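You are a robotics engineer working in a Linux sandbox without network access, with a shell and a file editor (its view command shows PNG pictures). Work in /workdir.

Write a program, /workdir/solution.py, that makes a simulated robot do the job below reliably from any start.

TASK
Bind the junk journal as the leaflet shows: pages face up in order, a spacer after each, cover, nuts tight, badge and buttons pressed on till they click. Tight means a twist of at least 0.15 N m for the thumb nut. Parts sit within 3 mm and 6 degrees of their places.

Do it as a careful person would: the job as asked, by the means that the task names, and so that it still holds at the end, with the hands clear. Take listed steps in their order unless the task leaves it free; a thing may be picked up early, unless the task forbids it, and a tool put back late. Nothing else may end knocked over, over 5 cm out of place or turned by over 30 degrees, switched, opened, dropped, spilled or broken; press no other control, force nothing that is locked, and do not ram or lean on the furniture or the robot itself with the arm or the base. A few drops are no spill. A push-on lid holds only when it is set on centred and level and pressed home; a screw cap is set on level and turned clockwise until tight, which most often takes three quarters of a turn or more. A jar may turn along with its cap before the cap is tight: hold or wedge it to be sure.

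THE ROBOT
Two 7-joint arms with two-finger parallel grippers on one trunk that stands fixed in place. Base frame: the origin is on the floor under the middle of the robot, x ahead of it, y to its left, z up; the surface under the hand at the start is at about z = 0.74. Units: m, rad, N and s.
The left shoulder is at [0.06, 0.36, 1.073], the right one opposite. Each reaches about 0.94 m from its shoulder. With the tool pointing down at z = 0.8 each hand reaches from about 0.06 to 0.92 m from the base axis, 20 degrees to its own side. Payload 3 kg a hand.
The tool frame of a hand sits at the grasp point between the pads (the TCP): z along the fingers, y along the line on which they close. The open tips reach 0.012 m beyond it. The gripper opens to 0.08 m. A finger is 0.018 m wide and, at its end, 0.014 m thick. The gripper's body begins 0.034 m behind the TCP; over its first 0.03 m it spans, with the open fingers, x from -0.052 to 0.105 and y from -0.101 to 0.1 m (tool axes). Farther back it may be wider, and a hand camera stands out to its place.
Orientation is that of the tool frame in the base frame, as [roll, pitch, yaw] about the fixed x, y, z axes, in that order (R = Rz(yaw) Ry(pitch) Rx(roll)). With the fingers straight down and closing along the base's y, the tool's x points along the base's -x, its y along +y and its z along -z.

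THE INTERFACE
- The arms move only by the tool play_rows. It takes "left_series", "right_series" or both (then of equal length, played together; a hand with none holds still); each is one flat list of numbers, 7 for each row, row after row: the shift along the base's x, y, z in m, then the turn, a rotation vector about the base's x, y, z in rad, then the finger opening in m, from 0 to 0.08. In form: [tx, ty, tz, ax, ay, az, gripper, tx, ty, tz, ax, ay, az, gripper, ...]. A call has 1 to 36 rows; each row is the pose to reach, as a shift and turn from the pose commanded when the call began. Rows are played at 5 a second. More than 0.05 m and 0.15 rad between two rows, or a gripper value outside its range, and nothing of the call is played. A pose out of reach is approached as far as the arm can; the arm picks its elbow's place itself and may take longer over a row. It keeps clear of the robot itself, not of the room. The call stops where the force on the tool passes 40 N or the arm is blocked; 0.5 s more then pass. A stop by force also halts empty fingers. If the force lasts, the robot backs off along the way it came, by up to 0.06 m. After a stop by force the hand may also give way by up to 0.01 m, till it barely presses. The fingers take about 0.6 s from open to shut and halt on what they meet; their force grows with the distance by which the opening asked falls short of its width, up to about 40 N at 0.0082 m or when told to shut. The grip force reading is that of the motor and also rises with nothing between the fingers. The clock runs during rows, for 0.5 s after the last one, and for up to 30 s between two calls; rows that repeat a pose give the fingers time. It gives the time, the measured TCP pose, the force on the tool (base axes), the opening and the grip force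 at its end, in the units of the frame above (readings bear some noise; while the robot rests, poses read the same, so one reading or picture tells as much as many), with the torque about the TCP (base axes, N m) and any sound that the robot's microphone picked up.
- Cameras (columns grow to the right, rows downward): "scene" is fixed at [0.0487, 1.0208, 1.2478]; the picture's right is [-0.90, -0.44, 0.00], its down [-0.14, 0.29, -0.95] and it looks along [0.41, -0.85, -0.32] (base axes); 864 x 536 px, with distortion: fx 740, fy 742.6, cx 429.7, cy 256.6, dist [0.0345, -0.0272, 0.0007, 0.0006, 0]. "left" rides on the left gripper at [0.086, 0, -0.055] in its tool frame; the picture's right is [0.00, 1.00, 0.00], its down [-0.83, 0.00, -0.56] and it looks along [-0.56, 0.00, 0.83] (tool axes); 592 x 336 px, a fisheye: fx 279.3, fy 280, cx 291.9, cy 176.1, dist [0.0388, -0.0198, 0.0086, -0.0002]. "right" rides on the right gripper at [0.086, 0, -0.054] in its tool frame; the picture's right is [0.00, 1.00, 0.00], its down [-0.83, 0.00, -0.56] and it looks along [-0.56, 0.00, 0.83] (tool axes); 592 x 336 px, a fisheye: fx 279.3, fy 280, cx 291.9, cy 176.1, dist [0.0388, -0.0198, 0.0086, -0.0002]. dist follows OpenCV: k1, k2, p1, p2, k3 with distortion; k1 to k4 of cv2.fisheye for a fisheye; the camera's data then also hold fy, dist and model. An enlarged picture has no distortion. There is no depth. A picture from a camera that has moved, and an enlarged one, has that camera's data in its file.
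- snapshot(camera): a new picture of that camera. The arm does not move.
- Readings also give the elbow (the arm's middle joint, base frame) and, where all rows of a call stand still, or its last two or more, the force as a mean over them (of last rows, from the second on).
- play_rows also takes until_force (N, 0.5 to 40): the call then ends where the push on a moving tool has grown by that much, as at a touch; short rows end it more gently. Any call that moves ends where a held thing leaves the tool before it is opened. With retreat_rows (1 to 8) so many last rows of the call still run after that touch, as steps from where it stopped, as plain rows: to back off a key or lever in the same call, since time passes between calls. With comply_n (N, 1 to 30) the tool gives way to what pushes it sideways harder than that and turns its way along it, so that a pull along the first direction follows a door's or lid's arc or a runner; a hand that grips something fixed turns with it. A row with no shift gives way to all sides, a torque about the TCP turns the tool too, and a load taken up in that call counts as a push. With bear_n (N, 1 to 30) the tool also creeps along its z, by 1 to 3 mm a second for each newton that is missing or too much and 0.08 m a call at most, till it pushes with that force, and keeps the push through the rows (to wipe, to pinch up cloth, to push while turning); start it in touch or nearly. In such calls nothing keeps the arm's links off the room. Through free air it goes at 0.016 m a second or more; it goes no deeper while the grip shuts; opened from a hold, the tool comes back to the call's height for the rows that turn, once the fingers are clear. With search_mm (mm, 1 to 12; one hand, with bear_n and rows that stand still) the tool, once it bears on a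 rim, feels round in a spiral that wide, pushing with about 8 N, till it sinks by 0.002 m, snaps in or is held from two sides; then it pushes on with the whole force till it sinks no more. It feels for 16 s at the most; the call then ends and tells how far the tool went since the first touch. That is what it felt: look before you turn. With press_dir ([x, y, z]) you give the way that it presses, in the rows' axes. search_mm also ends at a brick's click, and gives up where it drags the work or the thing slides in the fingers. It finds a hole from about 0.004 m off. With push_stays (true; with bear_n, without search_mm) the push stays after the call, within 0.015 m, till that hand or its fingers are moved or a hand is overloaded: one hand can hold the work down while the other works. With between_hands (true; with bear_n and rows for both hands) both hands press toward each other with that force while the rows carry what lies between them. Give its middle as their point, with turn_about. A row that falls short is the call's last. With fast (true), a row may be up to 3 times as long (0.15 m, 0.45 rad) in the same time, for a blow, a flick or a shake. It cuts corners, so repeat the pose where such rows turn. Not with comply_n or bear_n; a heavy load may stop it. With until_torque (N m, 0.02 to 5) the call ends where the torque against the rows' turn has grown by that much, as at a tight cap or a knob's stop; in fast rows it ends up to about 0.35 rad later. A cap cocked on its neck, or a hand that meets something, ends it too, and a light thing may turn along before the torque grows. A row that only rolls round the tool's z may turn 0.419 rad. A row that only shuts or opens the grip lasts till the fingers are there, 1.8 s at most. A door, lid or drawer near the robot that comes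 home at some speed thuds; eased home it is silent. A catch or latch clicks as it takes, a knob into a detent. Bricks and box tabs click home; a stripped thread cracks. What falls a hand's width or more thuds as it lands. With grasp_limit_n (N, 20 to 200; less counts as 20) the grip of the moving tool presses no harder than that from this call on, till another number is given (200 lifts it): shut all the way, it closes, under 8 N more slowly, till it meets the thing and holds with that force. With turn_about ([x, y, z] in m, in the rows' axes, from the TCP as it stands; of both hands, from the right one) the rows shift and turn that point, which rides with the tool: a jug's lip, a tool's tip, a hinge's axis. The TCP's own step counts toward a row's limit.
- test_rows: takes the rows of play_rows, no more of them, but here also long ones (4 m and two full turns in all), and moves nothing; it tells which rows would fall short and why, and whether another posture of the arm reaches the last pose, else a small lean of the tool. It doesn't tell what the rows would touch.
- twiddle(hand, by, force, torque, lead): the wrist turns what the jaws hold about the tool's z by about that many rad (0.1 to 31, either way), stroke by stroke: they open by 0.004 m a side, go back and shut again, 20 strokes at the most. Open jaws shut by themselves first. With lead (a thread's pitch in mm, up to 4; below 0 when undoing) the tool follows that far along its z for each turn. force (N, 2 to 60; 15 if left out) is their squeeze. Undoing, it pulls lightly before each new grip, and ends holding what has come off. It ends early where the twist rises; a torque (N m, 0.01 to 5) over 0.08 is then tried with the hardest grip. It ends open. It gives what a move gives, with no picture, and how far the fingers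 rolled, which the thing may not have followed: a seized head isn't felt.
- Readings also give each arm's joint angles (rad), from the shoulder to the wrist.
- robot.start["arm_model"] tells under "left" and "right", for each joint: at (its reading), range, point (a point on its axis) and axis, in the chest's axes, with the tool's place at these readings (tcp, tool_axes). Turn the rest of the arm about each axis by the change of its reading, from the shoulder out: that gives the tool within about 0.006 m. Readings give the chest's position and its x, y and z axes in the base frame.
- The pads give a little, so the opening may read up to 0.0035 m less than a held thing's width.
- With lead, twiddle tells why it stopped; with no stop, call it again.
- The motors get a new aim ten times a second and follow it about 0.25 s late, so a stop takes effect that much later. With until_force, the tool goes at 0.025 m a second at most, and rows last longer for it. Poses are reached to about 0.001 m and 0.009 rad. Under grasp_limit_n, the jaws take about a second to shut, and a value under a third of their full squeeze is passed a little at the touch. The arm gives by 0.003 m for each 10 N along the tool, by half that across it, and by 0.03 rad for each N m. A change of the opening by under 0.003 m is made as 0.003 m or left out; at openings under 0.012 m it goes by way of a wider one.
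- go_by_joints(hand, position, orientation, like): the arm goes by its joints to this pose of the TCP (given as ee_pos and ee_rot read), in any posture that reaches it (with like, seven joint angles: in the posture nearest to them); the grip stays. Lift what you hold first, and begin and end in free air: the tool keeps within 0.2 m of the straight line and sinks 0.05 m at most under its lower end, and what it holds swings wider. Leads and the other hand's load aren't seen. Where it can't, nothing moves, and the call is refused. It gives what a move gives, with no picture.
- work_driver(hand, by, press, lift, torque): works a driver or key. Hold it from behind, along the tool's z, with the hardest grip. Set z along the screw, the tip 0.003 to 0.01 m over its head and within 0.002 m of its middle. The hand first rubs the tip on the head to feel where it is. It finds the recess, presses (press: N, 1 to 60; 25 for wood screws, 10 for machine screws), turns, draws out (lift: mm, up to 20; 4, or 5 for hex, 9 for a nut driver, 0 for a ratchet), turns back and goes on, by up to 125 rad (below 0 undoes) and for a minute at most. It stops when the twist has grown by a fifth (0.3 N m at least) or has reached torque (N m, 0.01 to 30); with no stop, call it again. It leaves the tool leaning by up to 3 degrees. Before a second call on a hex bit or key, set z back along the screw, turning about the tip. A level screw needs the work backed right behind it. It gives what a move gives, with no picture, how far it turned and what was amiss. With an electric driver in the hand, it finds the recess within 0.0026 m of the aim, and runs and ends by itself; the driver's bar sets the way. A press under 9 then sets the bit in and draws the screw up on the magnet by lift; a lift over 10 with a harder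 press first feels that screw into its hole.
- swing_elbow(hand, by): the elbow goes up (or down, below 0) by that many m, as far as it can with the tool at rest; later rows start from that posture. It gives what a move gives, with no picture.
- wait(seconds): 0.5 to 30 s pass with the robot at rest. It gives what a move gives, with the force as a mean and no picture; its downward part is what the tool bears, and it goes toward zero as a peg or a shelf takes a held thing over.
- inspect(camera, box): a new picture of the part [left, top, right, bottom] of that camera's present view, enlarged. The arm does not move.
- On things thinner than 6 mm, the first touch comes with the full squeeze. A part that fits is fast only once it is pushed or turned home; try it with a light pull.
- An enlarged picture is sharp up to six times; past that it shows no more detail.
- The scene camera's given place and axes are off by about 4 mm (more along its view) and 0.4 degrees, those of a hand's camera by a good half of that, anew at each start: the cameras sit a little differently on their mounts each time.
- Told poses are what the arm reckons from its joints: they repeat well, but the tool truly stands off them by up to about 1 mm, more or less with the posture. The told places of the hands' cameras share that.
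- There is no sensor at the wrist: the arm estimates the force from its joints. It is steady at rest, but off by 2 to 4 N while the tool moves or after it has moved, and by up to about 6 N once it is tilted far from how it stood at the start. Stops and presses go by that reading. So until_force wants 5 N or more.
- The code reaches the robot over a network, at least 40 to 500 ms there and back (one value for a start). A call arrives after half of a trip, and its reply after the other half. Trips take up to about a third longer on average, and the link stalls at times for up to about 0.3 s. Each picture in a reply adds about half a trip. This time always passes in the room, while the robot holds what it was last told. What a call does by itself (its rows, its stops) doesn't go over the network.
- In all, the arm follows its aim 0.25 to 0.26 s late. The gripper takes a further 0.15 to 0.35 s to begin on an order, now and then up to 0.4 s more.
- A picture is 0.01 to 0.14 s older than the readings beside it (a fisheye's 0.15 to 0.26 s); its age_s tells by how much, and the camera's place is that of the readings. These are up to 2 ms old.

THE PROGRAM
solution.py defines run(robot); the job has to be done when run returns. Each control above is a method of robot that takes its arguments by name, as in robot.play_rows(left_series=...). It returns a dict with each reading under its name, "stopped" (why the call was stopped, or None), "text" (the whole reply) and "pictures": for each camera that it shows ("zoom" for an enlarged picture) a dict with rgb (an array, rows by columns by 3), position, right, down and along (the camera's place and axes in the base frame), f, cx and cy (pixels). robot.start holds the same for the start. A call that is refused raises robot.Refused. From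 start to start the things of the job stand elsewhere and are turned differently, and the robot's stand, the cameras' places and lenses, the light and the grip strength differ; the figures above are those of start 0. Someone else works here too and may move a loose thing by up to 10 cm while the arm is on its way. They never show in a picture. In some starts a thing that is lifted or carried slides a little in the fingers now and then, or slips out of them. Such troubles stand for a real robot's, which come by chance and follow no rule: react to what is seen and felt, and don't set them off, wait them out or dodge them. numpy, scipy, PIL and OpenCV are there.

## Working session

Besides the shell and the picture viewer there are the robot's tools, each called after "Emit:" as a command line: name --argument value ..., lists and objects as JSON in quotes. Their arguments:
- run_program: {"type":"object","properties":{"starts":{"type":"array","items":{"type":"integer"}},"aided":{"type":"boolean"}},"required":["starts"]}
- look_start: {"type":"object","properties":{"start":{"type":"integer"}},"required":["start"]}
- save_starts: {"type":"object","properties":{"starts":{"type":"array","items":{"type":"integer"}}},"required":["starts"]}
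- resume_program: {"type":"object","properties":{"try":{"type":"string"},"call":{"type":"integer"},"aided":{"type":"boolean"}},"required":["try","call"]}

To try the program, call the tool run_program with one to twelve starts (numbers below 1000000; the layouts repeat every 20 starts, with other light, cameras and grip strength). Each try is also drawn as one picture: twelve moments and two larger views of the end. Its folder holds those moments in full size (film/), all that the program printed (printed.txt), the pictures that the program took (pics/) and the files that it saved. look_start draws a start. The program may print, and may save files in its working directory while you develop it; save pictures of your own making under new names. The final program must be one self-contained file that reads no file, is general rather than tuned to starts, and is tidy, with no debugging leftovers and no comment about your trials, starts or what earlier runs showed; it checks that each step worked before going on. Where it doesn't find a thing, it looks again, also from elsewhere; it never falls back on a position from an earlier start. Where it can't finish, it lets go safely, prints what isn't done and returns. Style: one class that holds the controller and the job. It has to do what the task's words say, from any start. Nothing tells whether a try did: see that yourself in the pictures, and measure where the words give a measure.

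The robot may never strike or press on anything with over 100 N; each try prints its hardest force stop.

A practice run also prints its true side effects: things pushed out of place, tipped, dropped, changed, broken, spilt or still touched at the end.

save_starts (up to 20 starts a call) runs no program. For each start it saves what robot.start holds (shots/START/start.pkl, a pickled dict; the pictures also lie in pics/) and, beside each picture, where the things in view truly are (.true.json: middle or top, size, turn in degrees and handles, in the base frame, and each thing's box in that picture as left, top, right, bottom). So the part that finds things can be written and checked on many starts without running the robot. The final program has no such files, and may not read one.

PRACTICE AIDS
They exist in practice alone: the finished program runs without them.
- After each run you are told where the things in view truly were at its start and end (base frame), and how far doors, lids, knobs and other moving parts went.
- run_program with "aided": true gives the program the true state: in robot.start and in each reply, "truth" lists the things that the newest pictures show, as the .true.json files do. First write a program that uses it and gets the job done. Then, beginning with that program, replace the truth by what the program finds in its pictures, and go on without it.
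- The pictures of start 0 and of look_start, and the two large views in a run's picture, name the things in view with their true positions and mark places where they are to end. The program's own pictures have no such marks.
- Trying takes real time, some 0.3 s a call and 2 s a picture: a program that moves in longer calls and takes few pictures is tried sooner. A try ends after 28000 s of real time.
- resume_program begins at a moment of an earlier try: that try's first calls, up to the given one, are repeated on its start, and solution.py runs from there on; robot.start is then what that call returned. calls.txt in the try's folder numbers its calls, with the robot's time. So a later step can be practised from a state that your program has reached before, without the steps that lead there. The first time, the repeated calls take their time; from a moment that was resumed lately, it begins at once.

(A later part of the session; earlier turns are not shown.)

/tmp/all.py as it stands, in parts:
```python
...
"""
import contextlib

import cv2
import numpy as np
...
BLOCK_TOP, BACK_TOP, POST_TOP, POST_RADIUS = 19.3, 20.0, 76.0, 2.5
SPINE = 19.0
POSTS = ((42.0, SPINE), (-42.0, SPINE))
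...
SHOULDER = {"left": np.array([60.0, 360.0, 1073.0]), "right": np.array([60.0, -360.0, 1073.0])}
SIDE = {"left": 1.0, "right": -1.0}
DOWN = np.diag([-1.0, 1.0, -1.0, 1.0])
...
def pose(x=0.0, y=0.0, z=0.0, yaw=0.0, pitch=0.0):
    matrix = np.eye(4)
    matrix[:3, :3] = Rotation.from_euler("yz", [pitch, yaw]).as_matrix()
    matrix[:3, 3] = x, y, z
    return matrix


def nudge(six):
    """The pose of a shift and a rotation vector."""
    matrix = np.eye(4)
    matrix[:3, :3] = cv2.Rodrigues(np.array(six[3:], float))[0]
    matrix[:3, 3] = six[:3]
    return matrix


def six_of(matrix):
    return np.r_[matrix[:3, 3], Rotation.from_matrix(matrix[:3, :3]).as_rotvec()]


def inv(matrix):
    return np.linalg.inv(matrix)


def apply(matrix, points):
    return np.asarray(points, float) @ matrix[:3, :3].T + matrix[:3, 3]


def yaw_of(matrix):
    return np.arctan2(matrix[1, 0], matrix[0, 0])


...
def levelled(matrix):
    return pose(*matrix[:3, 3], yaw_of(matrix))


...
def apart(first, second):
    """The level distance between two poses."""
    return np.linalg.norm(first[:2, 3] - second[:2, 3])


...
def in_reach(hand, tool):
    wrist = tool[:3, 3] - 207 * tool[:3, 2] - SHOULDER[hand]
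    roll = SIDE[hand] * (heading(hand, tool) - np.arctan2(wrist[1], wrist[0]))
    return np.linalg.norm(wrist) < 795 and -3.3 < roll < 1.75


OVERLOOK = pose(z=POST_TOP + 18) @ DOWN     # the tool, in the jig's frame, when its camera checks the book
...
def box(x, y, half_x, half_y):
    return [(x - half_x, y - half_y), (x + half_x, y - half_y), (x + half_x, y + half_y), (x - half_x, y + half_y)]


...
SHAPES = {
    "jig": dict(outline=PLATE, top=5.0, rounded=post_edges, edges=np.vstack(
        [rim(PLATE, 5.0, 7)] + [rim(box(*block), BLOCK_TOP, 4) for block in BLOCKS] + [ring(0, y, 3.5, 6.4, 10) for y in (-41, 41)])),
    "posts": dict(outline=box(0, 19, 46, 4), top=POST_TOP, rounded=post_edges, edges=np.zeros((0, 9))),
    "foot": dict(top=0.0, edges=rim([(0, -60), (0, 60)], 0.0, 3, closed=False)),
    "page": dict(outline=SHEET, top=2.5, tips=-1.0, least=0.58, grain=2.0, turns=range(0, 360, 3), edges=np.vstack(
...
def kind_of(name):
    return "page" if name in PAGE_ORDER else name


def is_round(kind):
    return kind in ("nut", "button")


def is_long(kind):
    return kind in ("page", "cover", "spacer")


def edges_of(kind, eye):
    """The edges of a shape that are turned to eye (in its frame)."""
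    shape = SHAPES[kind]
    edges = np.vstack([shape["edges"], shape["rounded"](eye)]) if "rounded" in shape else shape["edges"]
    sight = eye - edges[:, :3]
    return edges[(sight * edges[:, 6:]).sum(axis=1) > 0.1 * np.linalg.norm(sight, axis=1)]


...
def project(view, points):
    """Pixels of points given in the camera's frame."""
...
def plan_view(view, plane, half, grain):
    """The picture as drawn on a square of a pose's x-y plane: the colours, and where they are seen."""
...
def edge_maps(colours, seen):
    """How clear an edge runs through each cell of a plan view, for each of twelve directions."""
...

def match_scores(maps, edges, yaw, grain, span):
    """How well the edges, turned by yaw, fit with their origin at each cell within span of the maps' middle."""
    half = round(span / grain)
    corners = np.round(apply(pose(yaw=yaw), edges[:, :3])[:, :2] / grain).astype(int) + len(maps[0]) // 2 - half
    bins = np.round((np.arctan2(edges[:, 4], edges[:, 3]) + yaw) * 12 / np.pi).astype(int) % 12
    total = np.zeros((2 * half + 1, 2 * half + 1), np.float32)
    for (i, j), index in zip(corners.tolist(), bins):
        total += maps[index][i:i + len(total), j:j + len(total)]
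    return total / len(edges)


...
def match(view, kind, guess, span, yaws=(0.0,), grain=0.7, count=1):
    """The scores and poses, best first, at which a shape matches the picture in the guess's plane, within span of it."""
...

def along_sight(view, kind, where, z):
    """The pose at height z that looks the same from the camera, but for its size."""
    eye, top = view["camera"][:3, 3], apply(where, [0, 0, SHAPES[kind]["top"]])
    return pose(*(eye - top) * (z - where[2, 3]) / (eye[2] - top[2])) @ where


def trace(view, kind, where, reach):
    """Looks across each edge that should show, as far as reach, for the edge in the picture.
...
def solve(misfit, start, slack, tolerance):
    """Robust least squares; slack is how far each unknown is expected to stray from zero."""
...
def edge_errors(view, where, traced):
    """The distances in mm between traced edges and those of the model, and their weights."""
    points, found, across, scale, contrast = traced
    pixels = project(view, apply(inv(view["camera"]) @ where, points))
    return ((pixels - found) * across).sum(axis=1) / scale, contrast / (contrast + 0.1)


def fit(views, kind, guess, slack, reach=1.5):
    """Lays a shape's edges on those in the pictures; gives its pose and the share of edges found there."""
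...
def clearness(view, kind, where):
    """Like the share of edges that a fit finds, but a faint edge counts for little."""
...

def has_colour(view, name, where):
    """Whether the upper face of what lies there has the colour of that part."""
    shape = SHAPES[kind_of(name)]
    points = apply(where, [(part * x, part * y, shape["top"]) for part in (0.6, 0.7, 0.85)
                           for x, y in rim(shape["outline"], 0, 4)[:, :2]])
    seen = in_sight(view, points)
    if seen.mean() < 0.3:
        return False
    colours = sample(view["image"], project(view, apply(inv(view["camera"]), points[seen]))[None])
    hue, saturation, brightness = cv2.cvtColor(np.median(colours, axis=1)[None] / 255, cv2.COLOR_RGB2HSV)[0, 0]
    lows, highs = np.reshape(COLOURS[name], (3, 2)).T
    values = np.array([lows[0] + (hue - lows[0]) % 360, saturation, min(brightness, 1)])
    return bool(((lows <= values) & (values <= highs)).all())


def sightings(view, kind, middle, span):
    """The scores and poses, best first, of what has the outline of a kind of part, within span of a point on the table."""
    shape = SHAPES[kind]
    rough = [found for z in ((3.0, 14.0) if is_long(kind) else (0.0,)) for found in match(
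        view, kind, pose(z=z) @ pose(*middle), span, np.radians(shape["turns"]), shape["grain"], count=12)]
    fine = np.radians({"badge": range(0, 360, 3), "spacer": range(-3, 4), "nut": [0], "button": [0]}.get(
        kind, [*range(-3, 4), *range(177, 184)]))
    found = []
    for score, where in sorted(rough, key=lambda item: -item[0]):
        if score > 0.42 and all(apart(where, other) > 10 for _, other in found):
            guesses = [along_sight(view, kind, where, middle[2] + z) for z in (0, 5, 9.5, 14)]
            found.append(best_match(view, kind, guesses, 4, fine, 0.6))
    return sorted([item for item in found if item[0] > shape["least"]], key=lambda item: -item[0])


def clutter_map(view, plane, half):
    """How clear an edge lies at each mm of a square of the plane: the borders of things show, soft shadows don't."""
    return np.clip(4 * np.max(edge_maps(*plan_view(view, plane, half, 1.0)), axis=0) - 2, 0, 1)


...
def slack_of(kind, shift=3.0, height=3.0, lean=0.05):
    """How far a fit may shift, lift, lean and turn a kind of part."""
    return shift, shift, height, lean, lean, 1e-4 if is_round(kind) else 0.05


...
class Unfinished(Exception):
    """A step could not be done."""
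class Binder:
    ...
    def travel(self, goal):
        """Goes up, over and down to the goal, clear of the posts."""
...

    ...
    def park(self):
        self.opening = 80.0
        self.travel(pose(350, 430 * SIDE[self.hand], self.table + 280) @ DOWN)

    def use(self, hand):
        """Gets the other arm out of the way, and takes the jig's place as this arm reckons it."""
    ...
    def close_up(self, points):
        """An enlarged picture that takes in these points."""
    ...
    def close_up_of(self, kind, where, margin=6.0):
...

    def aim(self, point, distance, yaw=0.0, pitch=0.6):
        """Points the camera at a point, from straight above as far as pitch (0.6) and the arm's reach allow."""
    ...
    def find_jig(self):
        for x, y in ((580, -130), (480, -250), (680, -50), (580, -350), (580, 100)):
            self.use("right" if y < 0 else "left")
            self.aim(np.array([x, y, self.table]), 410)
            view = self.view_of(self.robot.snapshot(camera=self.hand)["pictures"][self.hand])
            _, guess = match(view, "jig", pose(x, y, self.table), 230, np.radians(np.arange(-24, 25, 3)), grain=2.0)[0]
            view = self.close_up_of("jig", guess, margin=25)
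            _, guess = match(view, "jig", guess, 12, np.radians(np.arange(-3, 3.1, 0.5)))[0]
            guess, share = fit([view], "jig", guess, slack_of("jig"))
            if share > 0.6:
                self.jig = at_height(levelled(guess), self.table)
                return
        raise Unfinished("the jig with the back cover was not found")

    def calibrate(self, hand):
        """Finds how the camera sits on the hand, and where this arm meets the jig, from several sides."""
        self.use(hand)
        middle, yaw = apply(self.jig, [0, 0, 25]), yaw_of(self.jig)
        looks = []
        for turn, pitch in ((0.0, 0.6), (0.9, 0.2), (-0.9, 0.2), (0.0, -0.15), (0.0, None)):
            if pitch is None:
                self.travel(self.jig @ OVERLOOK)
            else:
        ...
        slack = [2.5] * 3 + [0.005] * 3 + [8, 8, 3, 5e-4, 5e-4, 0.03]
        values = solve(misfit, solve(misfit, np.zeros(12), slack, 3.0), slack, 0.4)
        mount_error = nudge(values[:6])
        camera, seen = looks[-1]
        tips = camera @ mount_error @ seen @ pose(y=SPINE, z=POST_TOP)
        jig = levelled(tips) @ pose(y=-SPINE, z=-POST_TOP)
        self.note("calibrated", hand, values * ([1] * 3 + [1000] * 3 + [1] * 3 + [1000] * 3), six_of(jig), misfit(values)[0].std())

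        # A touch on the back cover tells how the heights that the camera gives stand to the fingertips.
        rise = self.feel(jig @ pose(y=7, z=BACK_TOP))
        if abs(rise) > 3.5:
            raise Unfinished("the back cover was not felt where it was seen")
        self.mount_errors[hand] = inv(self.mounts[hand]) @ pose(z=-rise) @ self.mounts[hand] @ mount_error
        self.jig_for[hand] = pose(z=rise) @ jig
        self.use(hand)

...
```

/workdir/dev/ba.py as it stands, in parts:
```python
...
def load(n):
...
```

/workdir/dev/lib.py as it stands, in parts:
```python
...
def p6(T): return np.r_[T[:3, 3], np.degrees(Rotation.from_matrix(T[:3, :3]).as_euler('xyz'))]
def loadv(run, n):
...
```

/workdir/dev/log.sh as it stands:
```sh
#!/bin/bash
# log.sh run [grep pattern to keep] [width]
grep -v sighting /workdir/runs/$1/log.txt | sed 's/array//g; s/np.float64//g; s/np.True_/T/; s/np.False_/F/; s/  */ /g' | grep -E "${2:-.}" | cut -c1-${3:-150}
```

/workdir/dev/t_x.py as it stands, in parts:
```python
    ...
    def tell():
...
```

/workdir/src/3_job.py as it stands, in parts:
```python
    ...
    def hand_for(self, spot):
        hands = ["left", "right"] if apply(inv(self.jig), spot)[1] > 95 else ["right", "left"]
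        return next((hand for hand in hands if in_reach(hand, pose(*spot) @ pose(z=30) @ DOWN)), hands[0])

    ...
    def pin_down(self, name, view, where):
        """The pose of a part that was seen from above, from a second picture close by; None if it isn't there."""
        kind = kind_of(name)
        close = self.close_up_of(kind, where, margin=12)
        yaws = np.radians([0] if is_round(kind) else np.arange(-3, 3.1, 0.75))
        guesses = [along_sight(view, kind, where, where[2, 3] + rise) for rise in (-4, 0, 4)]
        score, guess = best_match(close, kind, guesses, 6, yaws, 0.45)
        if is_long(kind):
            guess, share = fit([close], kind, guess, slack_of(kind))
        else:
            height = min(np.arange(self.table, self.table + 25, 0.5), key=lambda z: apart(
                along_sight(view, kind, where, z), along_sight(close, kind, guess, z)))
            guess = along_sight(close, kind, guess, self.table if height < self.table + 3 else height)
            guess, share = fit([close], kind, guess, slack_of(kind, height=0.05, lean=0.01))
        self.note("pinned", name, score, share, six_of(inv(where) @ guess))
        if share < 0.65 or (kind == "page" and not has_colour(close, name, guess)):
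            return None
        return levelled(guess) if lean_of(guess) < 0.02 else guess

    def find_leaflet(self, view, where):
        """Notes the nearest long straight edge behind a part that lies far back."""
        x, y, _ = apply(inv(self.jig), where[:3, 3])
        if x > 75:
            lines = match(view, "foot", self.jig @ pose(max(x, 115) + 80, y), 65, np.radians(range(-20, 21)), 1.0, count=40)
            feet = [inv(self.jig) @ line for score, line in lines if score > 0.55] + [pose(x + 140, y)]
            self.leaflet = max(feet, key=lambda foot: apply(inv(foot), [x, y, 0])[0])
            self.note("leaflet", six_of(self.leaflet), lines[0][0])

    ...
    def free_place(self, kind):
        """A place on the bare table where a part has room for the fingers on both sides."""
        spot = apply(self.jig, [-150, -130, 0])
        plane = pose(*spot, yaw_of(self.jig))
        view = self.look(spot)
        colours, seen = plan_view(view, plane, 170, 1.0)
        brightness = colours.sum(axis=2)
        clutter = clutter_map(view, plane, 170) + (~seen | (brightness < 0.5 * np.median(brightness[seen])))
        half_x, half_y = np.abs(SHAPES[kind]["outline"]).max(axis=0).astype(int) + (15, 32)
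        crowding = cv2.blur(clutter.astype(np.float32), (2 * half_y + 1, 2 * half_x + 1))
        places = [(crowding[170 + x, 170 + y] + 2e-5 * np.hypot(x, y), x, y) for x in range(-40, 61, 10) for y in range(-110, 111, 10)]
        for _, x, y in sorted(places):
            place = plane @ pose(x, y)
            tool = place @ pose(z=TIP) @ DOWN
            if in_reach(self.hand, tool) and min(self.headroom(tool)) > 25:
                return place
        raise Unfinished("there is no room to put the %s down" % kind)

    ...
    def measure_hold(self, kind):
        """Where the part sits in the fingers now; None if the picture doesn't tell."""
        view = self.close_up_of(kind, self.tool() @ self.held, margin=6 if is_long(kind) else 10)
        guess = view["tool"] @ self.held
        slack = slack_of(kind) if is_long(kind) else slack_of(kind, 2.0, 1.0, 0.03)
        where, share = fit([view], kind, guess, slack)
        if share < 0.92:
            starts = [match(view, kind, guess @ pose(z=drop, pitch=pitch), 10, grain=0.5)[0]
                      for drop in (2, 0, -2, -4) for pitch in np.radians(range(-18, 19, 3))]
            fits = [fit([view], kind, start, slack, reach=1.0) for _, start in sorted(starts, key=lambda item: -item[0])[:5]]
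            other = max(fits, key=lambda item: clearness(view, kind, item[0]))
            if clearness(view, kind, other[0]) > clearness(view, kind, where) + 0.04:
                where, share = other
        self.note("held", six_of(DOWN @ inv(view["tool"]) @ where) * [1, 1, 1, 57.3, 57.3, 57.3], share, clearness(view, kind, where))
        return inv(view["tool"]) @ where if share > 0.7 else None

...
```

```bash
cd /workdir; cp -r src old/src_018; dev/log.sh 018_start215; grep -h calibrated runs/018_*/log.txt | sed 's/  */ /g' | cut -c1-200 | head -24; python3 - <<'E'
import pickle,numpy as np
np.set_printoptions(precision=3,suppress=True)
s=pickle.load(open('shots/0/start.pkl','rb'))
m=s['arm_model']['right']
print(m.keys() if isinstance(m,dict) else type(m))
for k,v in m.items(): print(k,v)
E
```

```text
[22 v6] calibrated right [ 3.8 0.33 4.26 -1. -0.46 -2.53 0.68 3.77 0.17 0.18 0.08 2.16] [ 629.64 -100.71 740.18 0. 0. -0. ] 0.16
[53 v11] calibrated left [ 1.23 3.08 5.24 2.12 7.37 0.87 0.67 0.12 0.67 -0.08 0.07 0.75] [ 630.26 -100.62 740.75 0. 0. -0. ] 0.2
[23 v6] calibrated right [ 1.55 2.44 -1.99 -1.5 2.16 0.04 3.01 2.54 -0.65 0.17 -0.02 -0.18] [530.18 -50.78 739.29 0. 0. -0. ] 0.13
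[54 v11] calibrated left [ 0.12 0.7 4.82 -0.43 -0.39 -0.53 0.42 0.23 0.08 -0.04 0.1 0.54] [530.49 -50.69 740.39 0. 0. -0. ] 0.34
[22 v6] calibrated right [-1.19 -1.4 -2.6 2.5 -3.75 0.49 -2.54 -3.26 -0.64 0.25 -0.05 -1.14] [ 581.53 -149.83 739.42 0. 0. 0. ] 0.28
[52 v11] calibrated left [ 0.28 -1.37 -0.71 -0.18 4.43 -1.4 -0.95 0.79 -0.17 -0.05 -0.16 -1.56] [ 580.6 -149.08 740.1 0. 0. 0. ] 0.17
[23 v6] calibrated right [-0.59 1.16 1.19 -3.03 1.88 -0.5 2.41 0.77 -0.99 -0.05 0.07 1.02] [480.78 -51.06 738.89 0. 0. 0. ] 0.12
[54 v11] calibrated left [-0.58 -0.58 0.63 -2.18 -0.16 0.2 0.12 0.99 0.35 0.01 0.14 1.04] [480.87 -50.13 739.55 0. 0. 0. ] 0.25
[27 v6] calibrated right [ 2.67 0.75 5.17 1.81 -3.48 -2.97 0.12 0.53 0.36 0.32 -0.06 2.09] [ 529.31 -149.6 740.33 0. 0. -0. ] 0.2
[63 v11] calibrated left [ 1.86 -0.57 -4.46 2.94 2.42 0.84 0.37 -0.91 -0.69 0.13 -0.09 0.98] [ 530.02 -150.44 739.58 0. 0. -0. ] 0.15
[30 v6] calibrated right [ 2.45 2.41 0.28 -0.66 -0.76 -3.54 2.74 2.16 -1.37 0. 0.19 3.54] [ 579.91 -201.24 738.49 0. 0. -0. ] 0.25
[67 v11] calibrated left [ 1.1 -1.32 -1.43 0.96 4.2 3.39 1.03 1.6 1.02 -0.26 0.05 -0.02] [ 581.32 -199.76 740.04 0. 0. -0. ] 0.17
[23 v6] calibrated right [-0.96 -0.12 3.25 1.09 5.25 0.17 -0.86 0.7 -0.16 -0.02 0.1 -0.23] [529.92 -49.92 739.89 0. 0. -0. ] 0.17
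[55 v11] calibrated left [-1.56 -0.91 -0.66 -1.91 -2.24 -1.51 0.06 0.95 0.76 -0.13 0.03 2.05] [530.02 -49.28 740.23 0. 0. 0. ] 0.14
[25 v6] calibrated right [ 0.98 -0.83 2.52 1.78 2.4 3.1 -1.41 2.58 0.72 -0.01 -0.16 -3.4 ] [ 481.17 -149.72 740.61 0. 0. 0. ] 0.15
[57 v11] calibrated left [-1.91 0.88 -0.92 1.13 1.05 5.05 -1.39 -0.58 -0.28 -0.21 -0.13 -0.97] [ 479.8 -150.18 740.56 0. 0. -0. ] 0.21
[24 v6] calibrated right [-1.17 -0.68 2.19 3.05 -1.68 -0.84 -1.9 -1.92 0.24 0.07 -0.21 1.11] [ 479.81 -100.43 740.33 0. 0. -0. ] 0.18
[57 v11] calibrated left [-0.63 -1.19 1.58 0.96 2.72 2.96 0.56 -0.93 -0.62 -0.25 0.02 2.21] [ 480.43 -101.41 740.17 0. 0. 0. ] 0.29
[23 v6] calibrated right [-0.05 0.85 -3.59 0.46 1.04 0.34 0.66 0.21 -1.35 -0.06 0.18 -1.18] [ 529.16 -199.62 738.49 0. 0. -0. ] 0.23
[53 v11] calibrated left [-1.45 -0.61 -2.79 -3.19 -3.57 -2.82 -0.34 -0.65 -0.04 0.02 0.22 -2.78] [ 529.19 -200.17 739.77 0. 0. -0. ] 0.54
[22 v6] calibrated right [ 2.88 -0.63 0.83 1. 0.84 -2.13 -1.14 3.55 -0.49 0.04 -0.1 2.41] [729.6 -51.05 739.77 0. 0. 0. ] 0.16
[54 v11] calibrated left [-1.37 0.93 -1.6 1.43 1.85 1.16 0.67 -0.05 -0.28 -0.08 0.03 -0.7 ] [730.41 -51.13 739.26 0. 0. -0. ] 0.35
dict_keys(['at', 'range', 'point', 'axis', 'slides', 'tcp', 'tool_axes'])
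at [0.27279, -0.16912, 0.09582, 2.21727, 0.01815, 1.09258, 0.35919]
range [[-2.86234, 2.86234], [-1.72788, 1.72788], [-2.86234, 2.86234], [0.10472, 3.03687], [-2.86234, 2.86234], [-0.57596, 3.12414], [-3.64774, 2.07694]]
point [[0.06, -0.36, 0.0], [0.06, -0.36, 0.0], [0.0088, -0.3743, 0.3115], [0.0846, -0.3449, 0.3253], [0.4388, -0.2104, 0.2219], [0.4388, -0.2104, 0.2219], [0.5212, -0.1795, 0.1149]]
axis [[0.0, 0.0, 1.0], [-0.2694, 0.963, 0.0], [-0.162, -0.0453, 0.9857], [-0.359, 0.9332, -0.0161], [0.8313, 0.3119, -0.4601], [-0.3512, 0.9363, 0.0], [0.0, 0.0, -1.0]]
slides [False, False, False, False, False, False, False]
tcp [0.5212, -0.1795, 0.0149]
tool_axes [[-1.0, 0.0003, 0.0], [0.0003, 1.0, 0.0], [0.0, 0.0, -1.0]]
```

```bash
cd /workdir; cat dev/t_press.py | head -60; grep -l test_rows dev/*.py old/* -r; python3 dev/show.py scale=0.6 cols=4 018_start215:2-6 018_start204:101 018_start207:111,112
```

```text
def restore0(robot):
    class F: start = _pk.load(open('/workdir/shots/0/start.pkl', 'rb'))
    b = Binder(F); b.robot = robot; b.reading = robot.start
    b.mount_error['right'] = nudge([-1.2, 0.0, -0.19, 3.05e-3, -0.13e-3, -1.74e-3]); b.jig = b.jig_for['right'] = pose(630.99, -49.9, 739.6); b.table = 739.6
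    return b
def short(r): return ' | '.join(l for l in r['text'].split('\n') if not l.startswith(('left', 'chest', 'right_joint', 'right_elbow', 'right joints')))
def truth_pose(t):
    return pose(t['centre'][0] * 1000, t['centre'][1] * 1000, t['foot_top_z'][0] * 1000, np.radians(t['yaw'] + 90))
def take(b, hand, kind, guess, tip, x=0.0, yaw=None):
    if yaw is not None: guess = pose(*guess[:3, 3], yaw)
    b.travel(hand, guess @ pose(x=x, z=tip + TIP + 45) @ DOWN)
    b.set_fingers(hand, SHAPES[kind]['width'] + 8)
    v = b.close_up_of(hand, kind, guess)
    g, s = match(v, kind, guess, 4, np.radians(np.arange(-2, 2.1, 0.5)) if yaw is None else (0,), 0.4)
    where, s = fit([v], kind, g, FREE if yaw is None else (3, 3, 1, 1e-3, 1e-3, 1e-4))
    where = at_height(levelled(where), guess[2, 3] - 740 + b.table)
    grip = where @ pose(x=x, z=tip + TIP) @ DOWN
    b.settle(hand, pose(z=15) @ grip)
    b.move(hand, grip, pace=5, until_force=8)
    b.set_fingers(hand, 0)
    b.note('grip', b.width(hand), b.reading[hand + '_finger_force'], p6(inv(b.tool(hand) @ DOWN) @ where))
    held = inv(b.tool(hand)) @ where
    b.move(hand, pose(z=15) @ grip, pace=6)
    return held
def inhand(b, hand, kind, held):
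    v = b.close_up_of(hand, kind, b.tool(hand) @ held)
    w, s = fit([v], kind, v['tool'] @ held, FREE if kind not in ('nut', 'button') else (2, 2, 1, .03, .03, 1e-4))
    b.note('held', p6(DOWN @ inv(v['tool']) @ w), s)
    return inv(v['tool']) @ w
def run(robot):
    b = restore0(robot); hand = 'right'; jig = b.jig
    b.opening[hand] = b.width(hand)
    b.move(hand, jig @ pose(z=115) @ DOWN, rest=3)
    v = b.close_up_of(hand, 'cover', jig @ pose(z=62.5))
    cover, s = fit([v], 'cover', jig @ pose(z=62.5), FREE); b.note('cover', p6(inv(jig) @ cover), s)
    cover = levelled(cover)
    for kind, guess, yaw, tip, place, turn in (('badge', pose(535, -463, 740, np.radians(-32)), None, 2.5, BADGE_STUD, 0), ('button', pose(434, -231, 740), 0.0, 1.3, BUTTON_STUDS[0], -0.87), ('button', pose(553, -294, 740), 0.0, 1.3, BUTTON_STUDS[1], 0.87)):
        b.set_fingers(hand, 50)
        held = take(b, hand, kind, guess, tip, yaw=yaw)
        goal = cover @ pose(*place, 4 + 12, turn)
        if kind == 'button': held = inv(DOWN) @ pose(*apply(DOWN, held[:3, 3]))
        b.travel(hand, pose(z=25) @ goal @ inv(held)); b.move(hand, goal @ inv(held), rest=3, pace=10)
        held = inhand(b, hand, kind, held)
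        if kind == 'button': held = inv(DOWN) @ pose(*apply(DOWN, held[:3, 3]))
        b.settle(hand, goal @ inv(held))
        b.move(hand, pose(z=-14) @ b.tool(hand), pace=2, until_force=6)
        b.note('down', p6(inv(cover) @ b.tool(hand) @ held), short(b.reading)); inhand(b, hand, kind, held)
        for f in (10, 15, 20, 25, 30):
            b.play(hand, [b.tool(hand)] * 8, bear_n=f)
            b.note('press', f, p6(inv(cover) @ b.tool(hand) @ held), short(b.reading), list(b.reading.keys()) if f == 10 else '')
            if 'click' in b.reading['text']: break
        inhand(b, hand, kind, held)
        b.set_fingers(hand, SHAPES[kind]['width'] + 6); b.move(hand, pose(z=20) @ b.tool(hand), rest=3, pace=10)
        w = cover @ pose(*place, 4, turn); v = b.close_up_of(hand, kind, w); w, s = fit([v], kind, w, (1, 1, 2, .03, .03, .05 if kind == 'badge' else 1e-4), 2.5); b.note('at', p6(inv(cover) @ w), s)
        b.note([t for t in b.reading['truth'] if kind in t['name'] or 'cover' in t['name']])
        b.move(hand, at_height(b.tool(hand), b.table + 120))
```

View /workdir/dev/v.png

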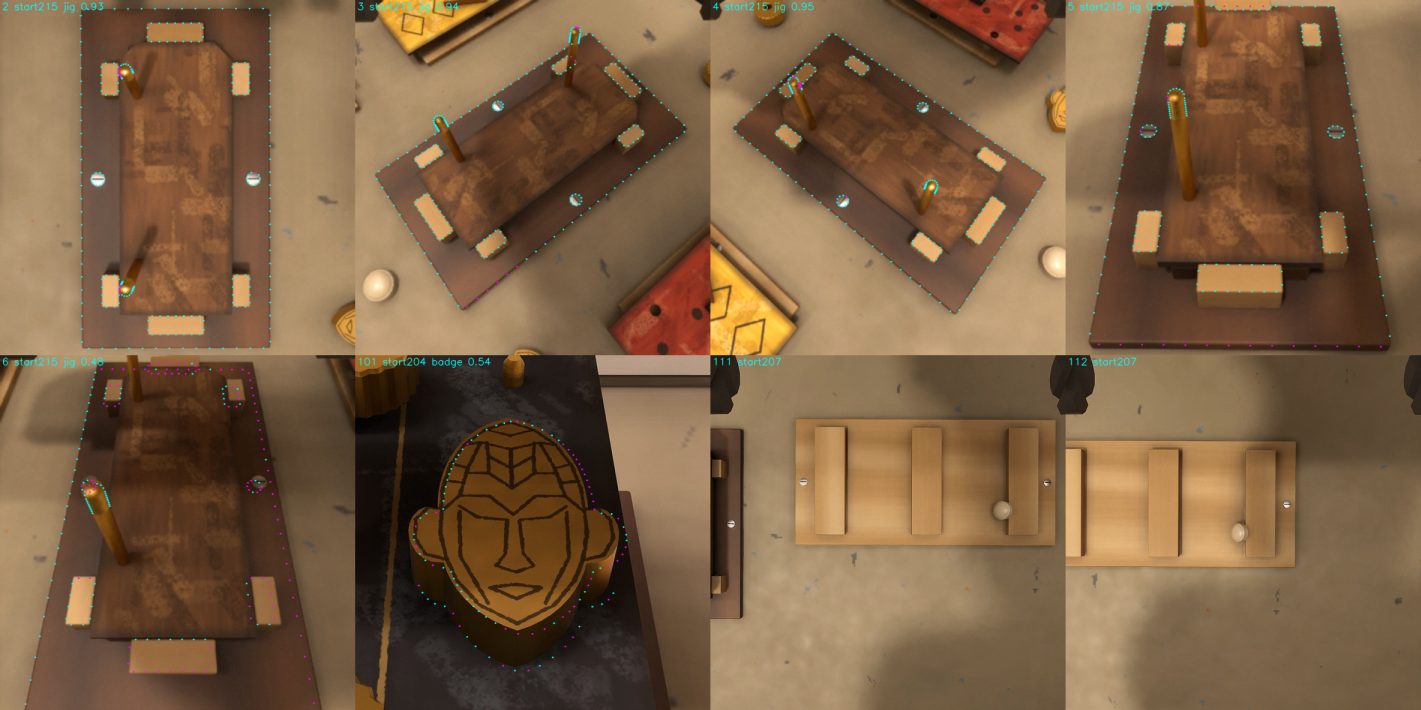

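```bash
cd /workdir; python3 - <<'E'
import re
def sub(f, a, b, n=1):
    s=open(f).read(); assert s.count(a)>=1, (f,a); open(f,'w').write(s.replace(a,b) if n==0 else s.replace(a,b,n))
def between(f, a, b, new):
    s=open(f).read(); i=s.index(a); j=s.index(b,i); open(f,'w').write(s[:i]+new+s[j:])
H,C,J='src/1_head.py','src/2_ctrl.py','src/3_job.py'
between(H,'def match_scores','def along_sight','''def stencil(kind, where, eye, walls):
    """A shape's edges, cast from eye onto the x-y plane: their places, and which of twelve directions they have."""
    edges = edges_of(kind, apply(inv(where), eye))
    edges = edges[walls | ((edges[:, 8] > 0) & (abs(edges[:, 5]) < 0.9))]
    ends = apply(where, [edges[:, :3], edges[:, :3] + 0.1 * edges[:, 3:6]])
    start, end = eye[:2] + (ends[..., :2] - eye[:2]) * eye[2] / (eye[2] - ends[..., 2:])
    return start, np.round(np.arctan2(*(end - start).T[::-1]) * 12 / np.pi).astype(int) % 12


def matches(view, kind, guesses, span, grain, walls=False):
    """Yields, best first, how well and at which pose a shape's edges show, within span of one of the guesses."""
    plane = guesses[0] @ pose(z=SHAPES[kind]["top"])
    to_plane, half = inv(plane), round(span / grain)
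    stencils = [stencil(kind, to_plane @ guess, apply(to_plane, view["camera"][:3, 3]), walls) for guess in guesses]
    maps = edge_maps(*plan_view(view, plane, max(abs(places).max() for places, _ in stencils) + span + 2 * grain, grain))
    peaks = []
    for guess, (places, directions) in zip(guesses, stencils):
        scores = np.zeros((2 * half + 1, 2 * half + 1), np.float32)
        corners = np.round(places / grain).astype(int) + len(maps[0]) // 2 - half
        for (i, j), direction in zip(corners.tolist(), directions):
            scores += maps[direction][i:i + len(scores), j:j + len(scores)]
        cells = np.argwhere(scores == cv2.dilate(scores, np.ones((5, 5), np.uint8)))
        cells = cells[np.argsort(-scores[tuple(cells.T)])[:12]]
        peaks += [(float(scores[i, j]) / len(places), i - half, j - half, guess) for i, j in cells]
    for score, i, j, guess in sorted(peaks, key=lambda peak: -peak[0]):
        yield score, plane @ pose(grain * i, grain * j) @ to_plane @ guess


def distinct(found, count, gap, lever=0.0):
    """The first matches that differ by more than gap; a turn counts as the way it makes at the end of lever."""
    kept = []
    for score, where in itertools.islice(found, 400):
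        if all(np.hypot(apart(where, other), lever * np.linalg.norm((where - other)[:3, :2])) > gap for _, other in kept):
            kept.append((score, where))
            if len(kept) == count:
                break
    return kept


def turned(where, degrees):
    return [where @ pose(yaw=yaw) for yaw in np.radians(degrees)]


''')
sub(H,'import contextlib\n','import contextlib\nimport itertools\n')
sub(H,'''def has_colour(''','''def locate(view, kind, guesses, span, slack):
    """The clearest of the fits that begin at the best matches near the guesses."""
    starts = distinct(matches(view, kind, guesses, span, 0.5, walls=True), 6, 1.5, 20)
    fits = [fit([view], kind, start, slack, reach=1.0) for _, start in starts]
    return max(fits, key=lambda found: clearness(view, kind, found[0]))


def has_colour(''')
between(H,'    rough = [found for z','def clutter_map','''    rough = [found for z in ((3.0, 14.0) if is_long(kind) else (0.0,)) for found in distinct(matches(
        view, kind, turned(pose(z=z) @ pose(*middle), shape["turns"]), span, shape["grain"]), 12, 10)]
    fine = {"badge": range(0, 360, 3), "spacer": range(-3, 4), "nut": [0], "button": [0]}.get(kind, [*range(-3, 4), *range(177, 184)])
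    found = []
    for score, where in distinct(sorted(rough, key=lambda item: -item[0]), 24, 10):
        if score > 0.42:
            guesses = [guess for z in (0, 5, 9.5, 14) for guess in turned(along_sight(view, kind, where, middle[2] + z), fine)]
            found.append(next(matches(view, kind, guesses, 4, 0.6)))
    return sorted([item for item in found if item[0] > shape["least"]], key=lambda item: -item[0])


''')
sub(H,'return np.linalg.norm(wrist) < 795 and','return 285 < np.linalg.norm(wrist) < 795 and')
sub(C,'pose(350, 430 * SIDE[self.hand], self.table + 280)','pose(360, 600 * SIDE[self.hand], self.table + 280)')
between(C,'            _, guess = match(view, "jig", pose(x, y','            if share > 0.6:\n                self.jig =','''            _, guess = next(matches(view, "jig", turned(pose(x, y, self.table), range(-24, 25, 3)), 230, 2.0))
            view = self.close_up_of("jig", guess, margin=25)
            guess, share = locate(view, "jig", turned(guess, np.arange(-3, 3.1, 0.5)), 12, slack_of("jig"))
''')
between(C,'    def calibrate(','        # A touch on the back cover','''    def sight_jig(self):
        """The camera's pose, and the jig's in its frame; None if the picture doesn't tell."""
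        view = self.close_up(apply(self.jig, [(x, y, 5) for x, y in box(0, 0, 96, 56)] + [(1.2 * x, y, POST_TOP + 5) for x, y in POSTS]))
        guesses = [guess for z in (0, -4, 4) for guess in turned(pose(z=z) @ self.jig, (0, -0.7, 0.7))]
        where, share = locate(view, "jig", guesses, 10, slack_of("jig"))
        self.note("jig", share)
        return (view["camera"], inv(view["camera"]) @ where) if share > 0.6 else None

    def calibrate(self, hand):
        """Finds how the camera sits on the hand, and where this arm meets the jig, from several sides."""
        self.use(hand)
        looks = []
        for turn, pitch in ((0.0, 0.6), (0.9, 0.2), (-0.9, 0.2), (0.0, -0.15), (0.5, 0.5), (-0.5, 0.5), (0.4, 0.0)):
            if len(looks) < 4:
                self.aim(apply(self.jig, [0, 0, 25]), 235, yaw_of(self.jig) + turn, pitch)
                looks += filter(None, [self.sight_jig()])
        for back in (0, 10, 20):
            self.travel(self.jig @ pose(x=-back, z=back) @ OVERLOOK)
            overlook = self.sight_jig()
            if overlook:
                break
        if len(looks) < 4 or not overlook:
            raise Unfinished("the %s camera could not be calibrated on the jig" % hand)

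        def misfit(values):
            jig = self.jig @ nudge(values[6:])
            errors = np.hstack([six_of(inv(jig) @ camera @ nudge(values[:6]) @ seen) * [1, 1, 1, 300, 300, 300]
                                for camera, seen in looks + [overlook]])
            return errors, np.ones_like(errors)

        slack = [2.5, 2.5, 4] + [0.005] * 3 + [8, 8, 3, 5e-4, 5e-4, 0.03]
        values = solve(misfit, solve(misfit, np.zeros(12), slack, 3.0), slack, 0.4)
        mount_error = nudge(values[:6])
        camera, seen = overlook
        tips = camera @ mount_error @ seen @ pose(y=SPINE, z=POST_TOP)
        jig = levelled(tips) @ pose(y=-SPINE, z=-POST_TOP)
        self.note("calibrated", hand, values * ([1] * 3 + [1000] * 3 + [1] * 3 + [1000] * 3), six_of(jig), misfit(values)[0].std())

''')
sub(J,'''if in_reach(hand, pose(*spot) @ pose(z=30) @ DOWN))''','''if apart(pose(*spot), pose(*SHOULDER[hand])) < 785)''')
between(J,'        yaws = np.radians([0] if is_round(kind)','        self.note("pinned"','''        turns = [0] if is_round(kind) else np.arange(-3, 3.1, 0.75)
        guesses = [guess for rise in (0, -4, 4) for guess in turned(along_sight(view, kind, where, where[2, 3] + rise), turns)]
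        guess, share = locate(close, kind, guesses, 6, slack_of(kind, lean=0.05 if is_long(kind) else 0.01))
        if not is_long(kind):
            height = min(np.arange(self.table, self.table + 25, 0.5), key=lambda z: apart(
                along_sight(view, kind, where, z), along_sight(close, kind, guess, z)))
            guess = along_sight(close, kind, guess, self.table if height < self.table + 3 else height)
            guess, share = fit([close], kind, guess, slack_of(kind, height=0.05, lean=0.01))
''')
sub(J,'name, score, share, six_of(inv(where)','name, share, six_of(inv(where)')
sub(J,'''            lines = match(view, "foot", self.jig @ pose(max(x, 115) + 80, y), 65, np.radians(range(-20, 21)), 1.0, count=40)
''','''            lines = distinct(matches(view, "foot", turned(self.jig @ pose(max(x, 115) + 80, y), range(-20, 21)), 65, 1.0), 40, 10)
''')
sub(J,'spot = apply(self.jig, [-150, -130, 0])','spot = apply(self.jig, [-150, -130 if self.hand == "right" else -60, 0])')
between(J,'''        guess = view["tool"] @ self.held
''','        self.note("held"','''        guess = view["tool"] @ self.held
        where, share = fit([view], kind, guess, slack_of(kind) if is_long(kind) else slack_of(kind, 2.0, 0.1, 0.03))
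        if share < 0.92:
            guesses = [guess @ pose(z=drop, pitch=pitch) for drop in (0, 2, -2, -4) for pitch in np.radians(sorted(range(-18, 19, 3), key=abs))]
            other = locate(view, kind, guesses, 10, slack_of(kind) if is_long(kind) else slack_of(kind, 2.0, 1.0, 0.03))
            if clearness(view, kind, other[0]) > clearness(view, kind, where) + 0.04:
                where, share = other
''')
E
grep -n "match(\|best_match" src/*.py; cat src/*.py > /tmp/all.py; python3 dev/names.py /tmp/all.py | grep -v "unused local"
cat > dev/re_pin.py <<'E'
exec(open('/workdir/dev/lib.py').read())
import re,time
from multiprocessing import Pool
def job(run):
    F=fits(run); L=open(f'/workdir/runs/{run}/log.txt').read(); out=[]
    for m in re.finditer(r'v(\d+)\] pinned (\w+) \S+ (\S+)',L):
        n=int(m[1]); kind=kind_of(m[2]); f=[x for x in F if n in x[0]][-1]; v=loadv(run,n); t0=time.time()
        g=f[4]@pose(1.5,-1,0,0.02*(not is_round(kind))); turns=[0] if is_round(kind) else np.arange(-3,3.1,.75)
        w,s=locate(v,kind,[x for r in (0,-4,4) for x in turned(pose(z=r)@g,turns)],6,slack_of(kind,lean=0.05 if is_long(kind) else 0.01))
        w2=along_sight(v,kind,w,f[4][2,3]); out.append((run,n,kind,f[5],s,apart(w2,f[4]),w[2,3]-f[4][2,3],time.time()-t0))
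    return out
if __name__=='__main__':
    R=sum(Pool(2).map(job,[r.split('/')[-1] for r in sorted(glob.glob('/workdir/runs/018_*'))]),[])
    for r in R:
        if r[5]>0.4 or r[4]<r[3]-0.08 or r[4]<0.75: print(r[:3],np.array(r[3:]))
    for k in ('page','cover','spacer','nut','button','badge'):
        a=np.array([r[3:] for r in R if r[2]==k]); print(k,len(a),a.mean(0),a.std(0))
E
OMP_NUM_THREADS=1 python3 dev/re_pin.py
```

```text
unused globals ['_', 'run']
unknown attrs {'note'} never read {'bind', '__init__'}
('018_start201', 17, 'spacer') [0.99 0.78 0.02 0.02 0.24]
('018_start201', 88, 'badge') [ 0.93  0.84  0.37 -2.73  0.26]
('018_start201', 100, 'button') [0.57 0.97 3.23 0.08 0.41]
('018_start201', 102, 'button') [ 0.54  0.96  3.34 -0.02  0.42]
('018_start202', 84, 'nut') [ 0.    0.    0.83 -4.    0.25]
('018_start202', 94, 'badge') [ 0.92  0.92  0.64 -3.2   0.22]
('018_start207', 118, 'button') [0.4  0.43 0.3  2.05 0.24]
('018_start207', 123, 'button') [0.46 0.41 0.09 1.29 0.23]
('018_start208', 35, 'page') [ 0.99  0.91  0.03 -0.04  0.17]
('018_start209', 62, 'spacer') [ 1.    0.88  0.01 -0.02  0.3 ]
('018_start211', 31, 'spacer') [0.99 0.75 0.12 0.13 0.35]
('018_start214', 18, 'spacer') [ 0.99  0.9   0.03 -0.12  0.18]
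page 51 [0.98 0.98 0.01 0.   0.28] [0.04 0.03 0.03 0.01 0.06]
cover 10 [0.96 0.96 0.   0.01 0.33] [0.01 0.01 0.   0.   0.06]
spacer 54 [0.99 0.97 0.01 0.   0.26] [0.01 0.05 0.02 0.04 0.07]
nut 21 [ 0.91  0.91  0.06 -0.19  0.23] [0.21 0.21 0.17 0.9  0.05]
button 17 [0.88 0.93 0.42 0.37 0.38] [0.22 0.19 1.05 0.55 0.11]
badge 13 [ 0.92  0.93  0.25 -1.8   0.23] [0.02 0.03 0.14 0.81 0.05]
```

```bash
cd /workdir; cat > /tmp/a.py <<'E'
exec(open('/workdir/dev/lib.py').read())
import re
for run,n in (('018_start201',17),('018_start211',31),('018_start209',62)):
    f=[x for x in fits(run) if n in x[0]][-1]; v=loadv(run,n); kind='spacer'
    g=f[4]@pose(1.5,-1,0,0.02); G=[x for r in (0,-4,4) for x in turned(pose(z=r)@g,np.arange(-3,3.1,.75))]
    print(run,'true',p6(f[4]),clearness(v,kind,f[4]))
    for sc,st in distinct(matches(v,kind,G,6,.5,True),6,1.5,20):
        w,s=fit([v],kind,st,slack_of(kind),reach=1.0); print(round(sc,2),p6(inv(f[4])@st),p6(inv(f[4])@w),round(s,2),round(clearness(v,kind,w),3))
# badge outline residuals
res={}
for run in sorted(glob.glob('/workdir/runs/018_*')):
    run=run.split('/')[-1]; F=fits(run); L=open(f'/workdir/runs/{run}/log.txt').read()
    for m in re.finditer(r'v(\d+)\] pinned badge',L):
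        n=int(m[1]); f=[x for x in F if n in x[0]][-1]; v=loadv(run,n); w=f[4]
        if f[5]<0.8: continue
        t=trace(v,'badge',w,0.5); e,wt=edge_errors(v,w,t)
        out=project(v,apply(inv(v['camera'])@w,t[0]*[1.01,1.01,1]))-project(v,apply(inv(v['camera'])@w,t[0]))
        sg=np.sign((out*t[2]).sum(1))
        for p,a,b in zip(t[0],e*sg,wt):
            if b>0: res.setdefault(tuple(p.round(1)),[]).append(a)
for z in (8,0):
    K=sorted([k for k in res if k[2]==z and len(res[k])>5],key=lambda k:np.arctan2(k[1],k[0]))
    print(z,' '.join(f'({k[0]:.0f},{k[1]:.0f}):{np.median(res[k]):.2f}' for k in K[::2]))
E
python3 /tmp/a.py
```

```text
018_start201 true [505.11 224.4  754.1    0.04   0.15  -0.03] 0.7908170819282532
0.82 [ 0.03  0.05  0.    0.    0.   -0.35] [ 0.    0.   -0.    0.02  0.    0.  ] 0.99 0.791
0.66 [ 4.54 -0.1  -4.    0.    0.   -0.35] [ 1.4  -0.01 -0.49 -0.05  0.97 -0.  ] 0.85 0.66
0.62 [-4.47  0.2   4.    0.    0.   -0.35] [-1.86  0.23  0.57  2.43 -1.35  0.  ] 0.84 0.666
0.59 [-1.48  0.1   4.    0.    0.    0.4 ] [-0.03 -0.02  0.02 -0.2   0.06  0.  ] 0.78 0.791
0.5 [ 1.54 -0.   -4.    0.    0.    1.15] [ 0.01  0.   -0.01  0.03 -0.01  0.  ] 0.99 0.791
0.47 [-0.03 -1.95  0.    0.    0.    2.65] [-0.04 -1.91  0.2   1.45  0.18  2.81] 0.4 0.32
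018_start211 true [355.14  74.72 754.86  -0.02   0.21   0.01] 0.7302444577217102
0.74 [0.03 0.05 0.   0.   0.   0.4 ] [-0.   -0.    0.01  0.    0.01  0.  ] 0.99 0.73
0.58 [ 4.55 -0.1  -4.    0.    0.   -0.35] [ 1.3   0.04 -0.34  0.43  1.06  0.02] 0.78 0.586
0.56 [-4.48  0.19  4.    0.    0.   -0.35] [-1.93 -0.23  0.51 -2.28 -1.57 -0.01] 0.82 0.597
0.55 [ 1.55  0.   -4.    0.    0.   -0.35] [ 0.01 -0.   -0.01 -0.01 -0.01  0.  ] 0.99 0.73
0.51 [-1.48  0.1   4.    0.    0.   -0.35] [ 0.01 -0.03  0.13 -0.28 -0.15  0.01] 0.75 0.731
0.44 [-0.03 -1.95  0.    0.    0.    2.65] [ 0.12 -1.67 -0.13  1.24 -0.09  2.45] 0.39 0.302
018_start209 true [405.14 225.84 754.03   0.14   0.27   0.04] 0.7711340188980103
0.76 [0.03 0.05 0.   0.   0.   0.4 ] [-0.    0.    0.01 -0.    0.01  0.  ] 0.98 0.771
0.58 [-4.48  0.2   4.    0.    0.   -0.35] [-1.96  0.05  0.32  0.56 -1.86 -0.01] 0.84 0.627
0.58 [ 5.05 -0.12 -4.    0.    0.   -0.35] [ 1.66  0.06 -0.4   0.52  1.27  0.  ] 0.83 0.639
0.57 [ 1.55 -0.01 -4.    0.    0.   -0.35] [-0.01  0.01  0.02  0.06  0.01  0.  ] 0.98 0.771
0.55 [-1.98  0.12  4.    0.    0.   -0.35] [-0.04  0.    0.06  0.04  0.03  0.  ] 0.98 0.771
0.44 [ 0.48 -1.47  0.    0.    0.    2.65] [ 0.01 -0.   -0.02  0.03 -0.02  0.02] 0.88 0.771
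8 (-23,-1):-0.19 (-21,-4):-0.16 (-19,-6):-0.05 (-17,-8):-0.02 (-14,-9):0.01 (-12,-10):0.03 (-10,-13):0.09 (-8,-15):0.07 (-5,-16):0.09 (-2,-15):-0.03 (0,-14):-0.07 (2,-11):0.04 (5,-11):0.03 (8,-11):0.08 (11,-10):0.08 (13,-10):0.09 (16,-9):0.03 (18,-7):0.20 (21,-5):0.21 (23,-2):0.24 (23,1):0.01 (22,3):0.07 (20,6):0.17 (17,8):0.03 (14,9):0.19 (12,10):0.14 (10,11):0.13 (7,11):0.06 (3,11):0.11 (1,12):0.00 (-1,15):-0.07 (-4,16):0.02 (-7,15):0.07 (-9,14):0.02 (-11,11):0.04 (-13,10):0.03 (-15,8):0.01 (-18,7):-0.00 (-20,5):-0.04 (-22,3):-0.07
0 (-23,-1):0.02 (-21,-5):0.04 (-17,-8):0.12 (-12,-10):0.11 (-10,-13):0.28 (-8,-15):0.03 (-8,15):0.07 (-10,13):0.19 (-15,9):0.11 (-19,6):0.11 (-22,3):0.09
```

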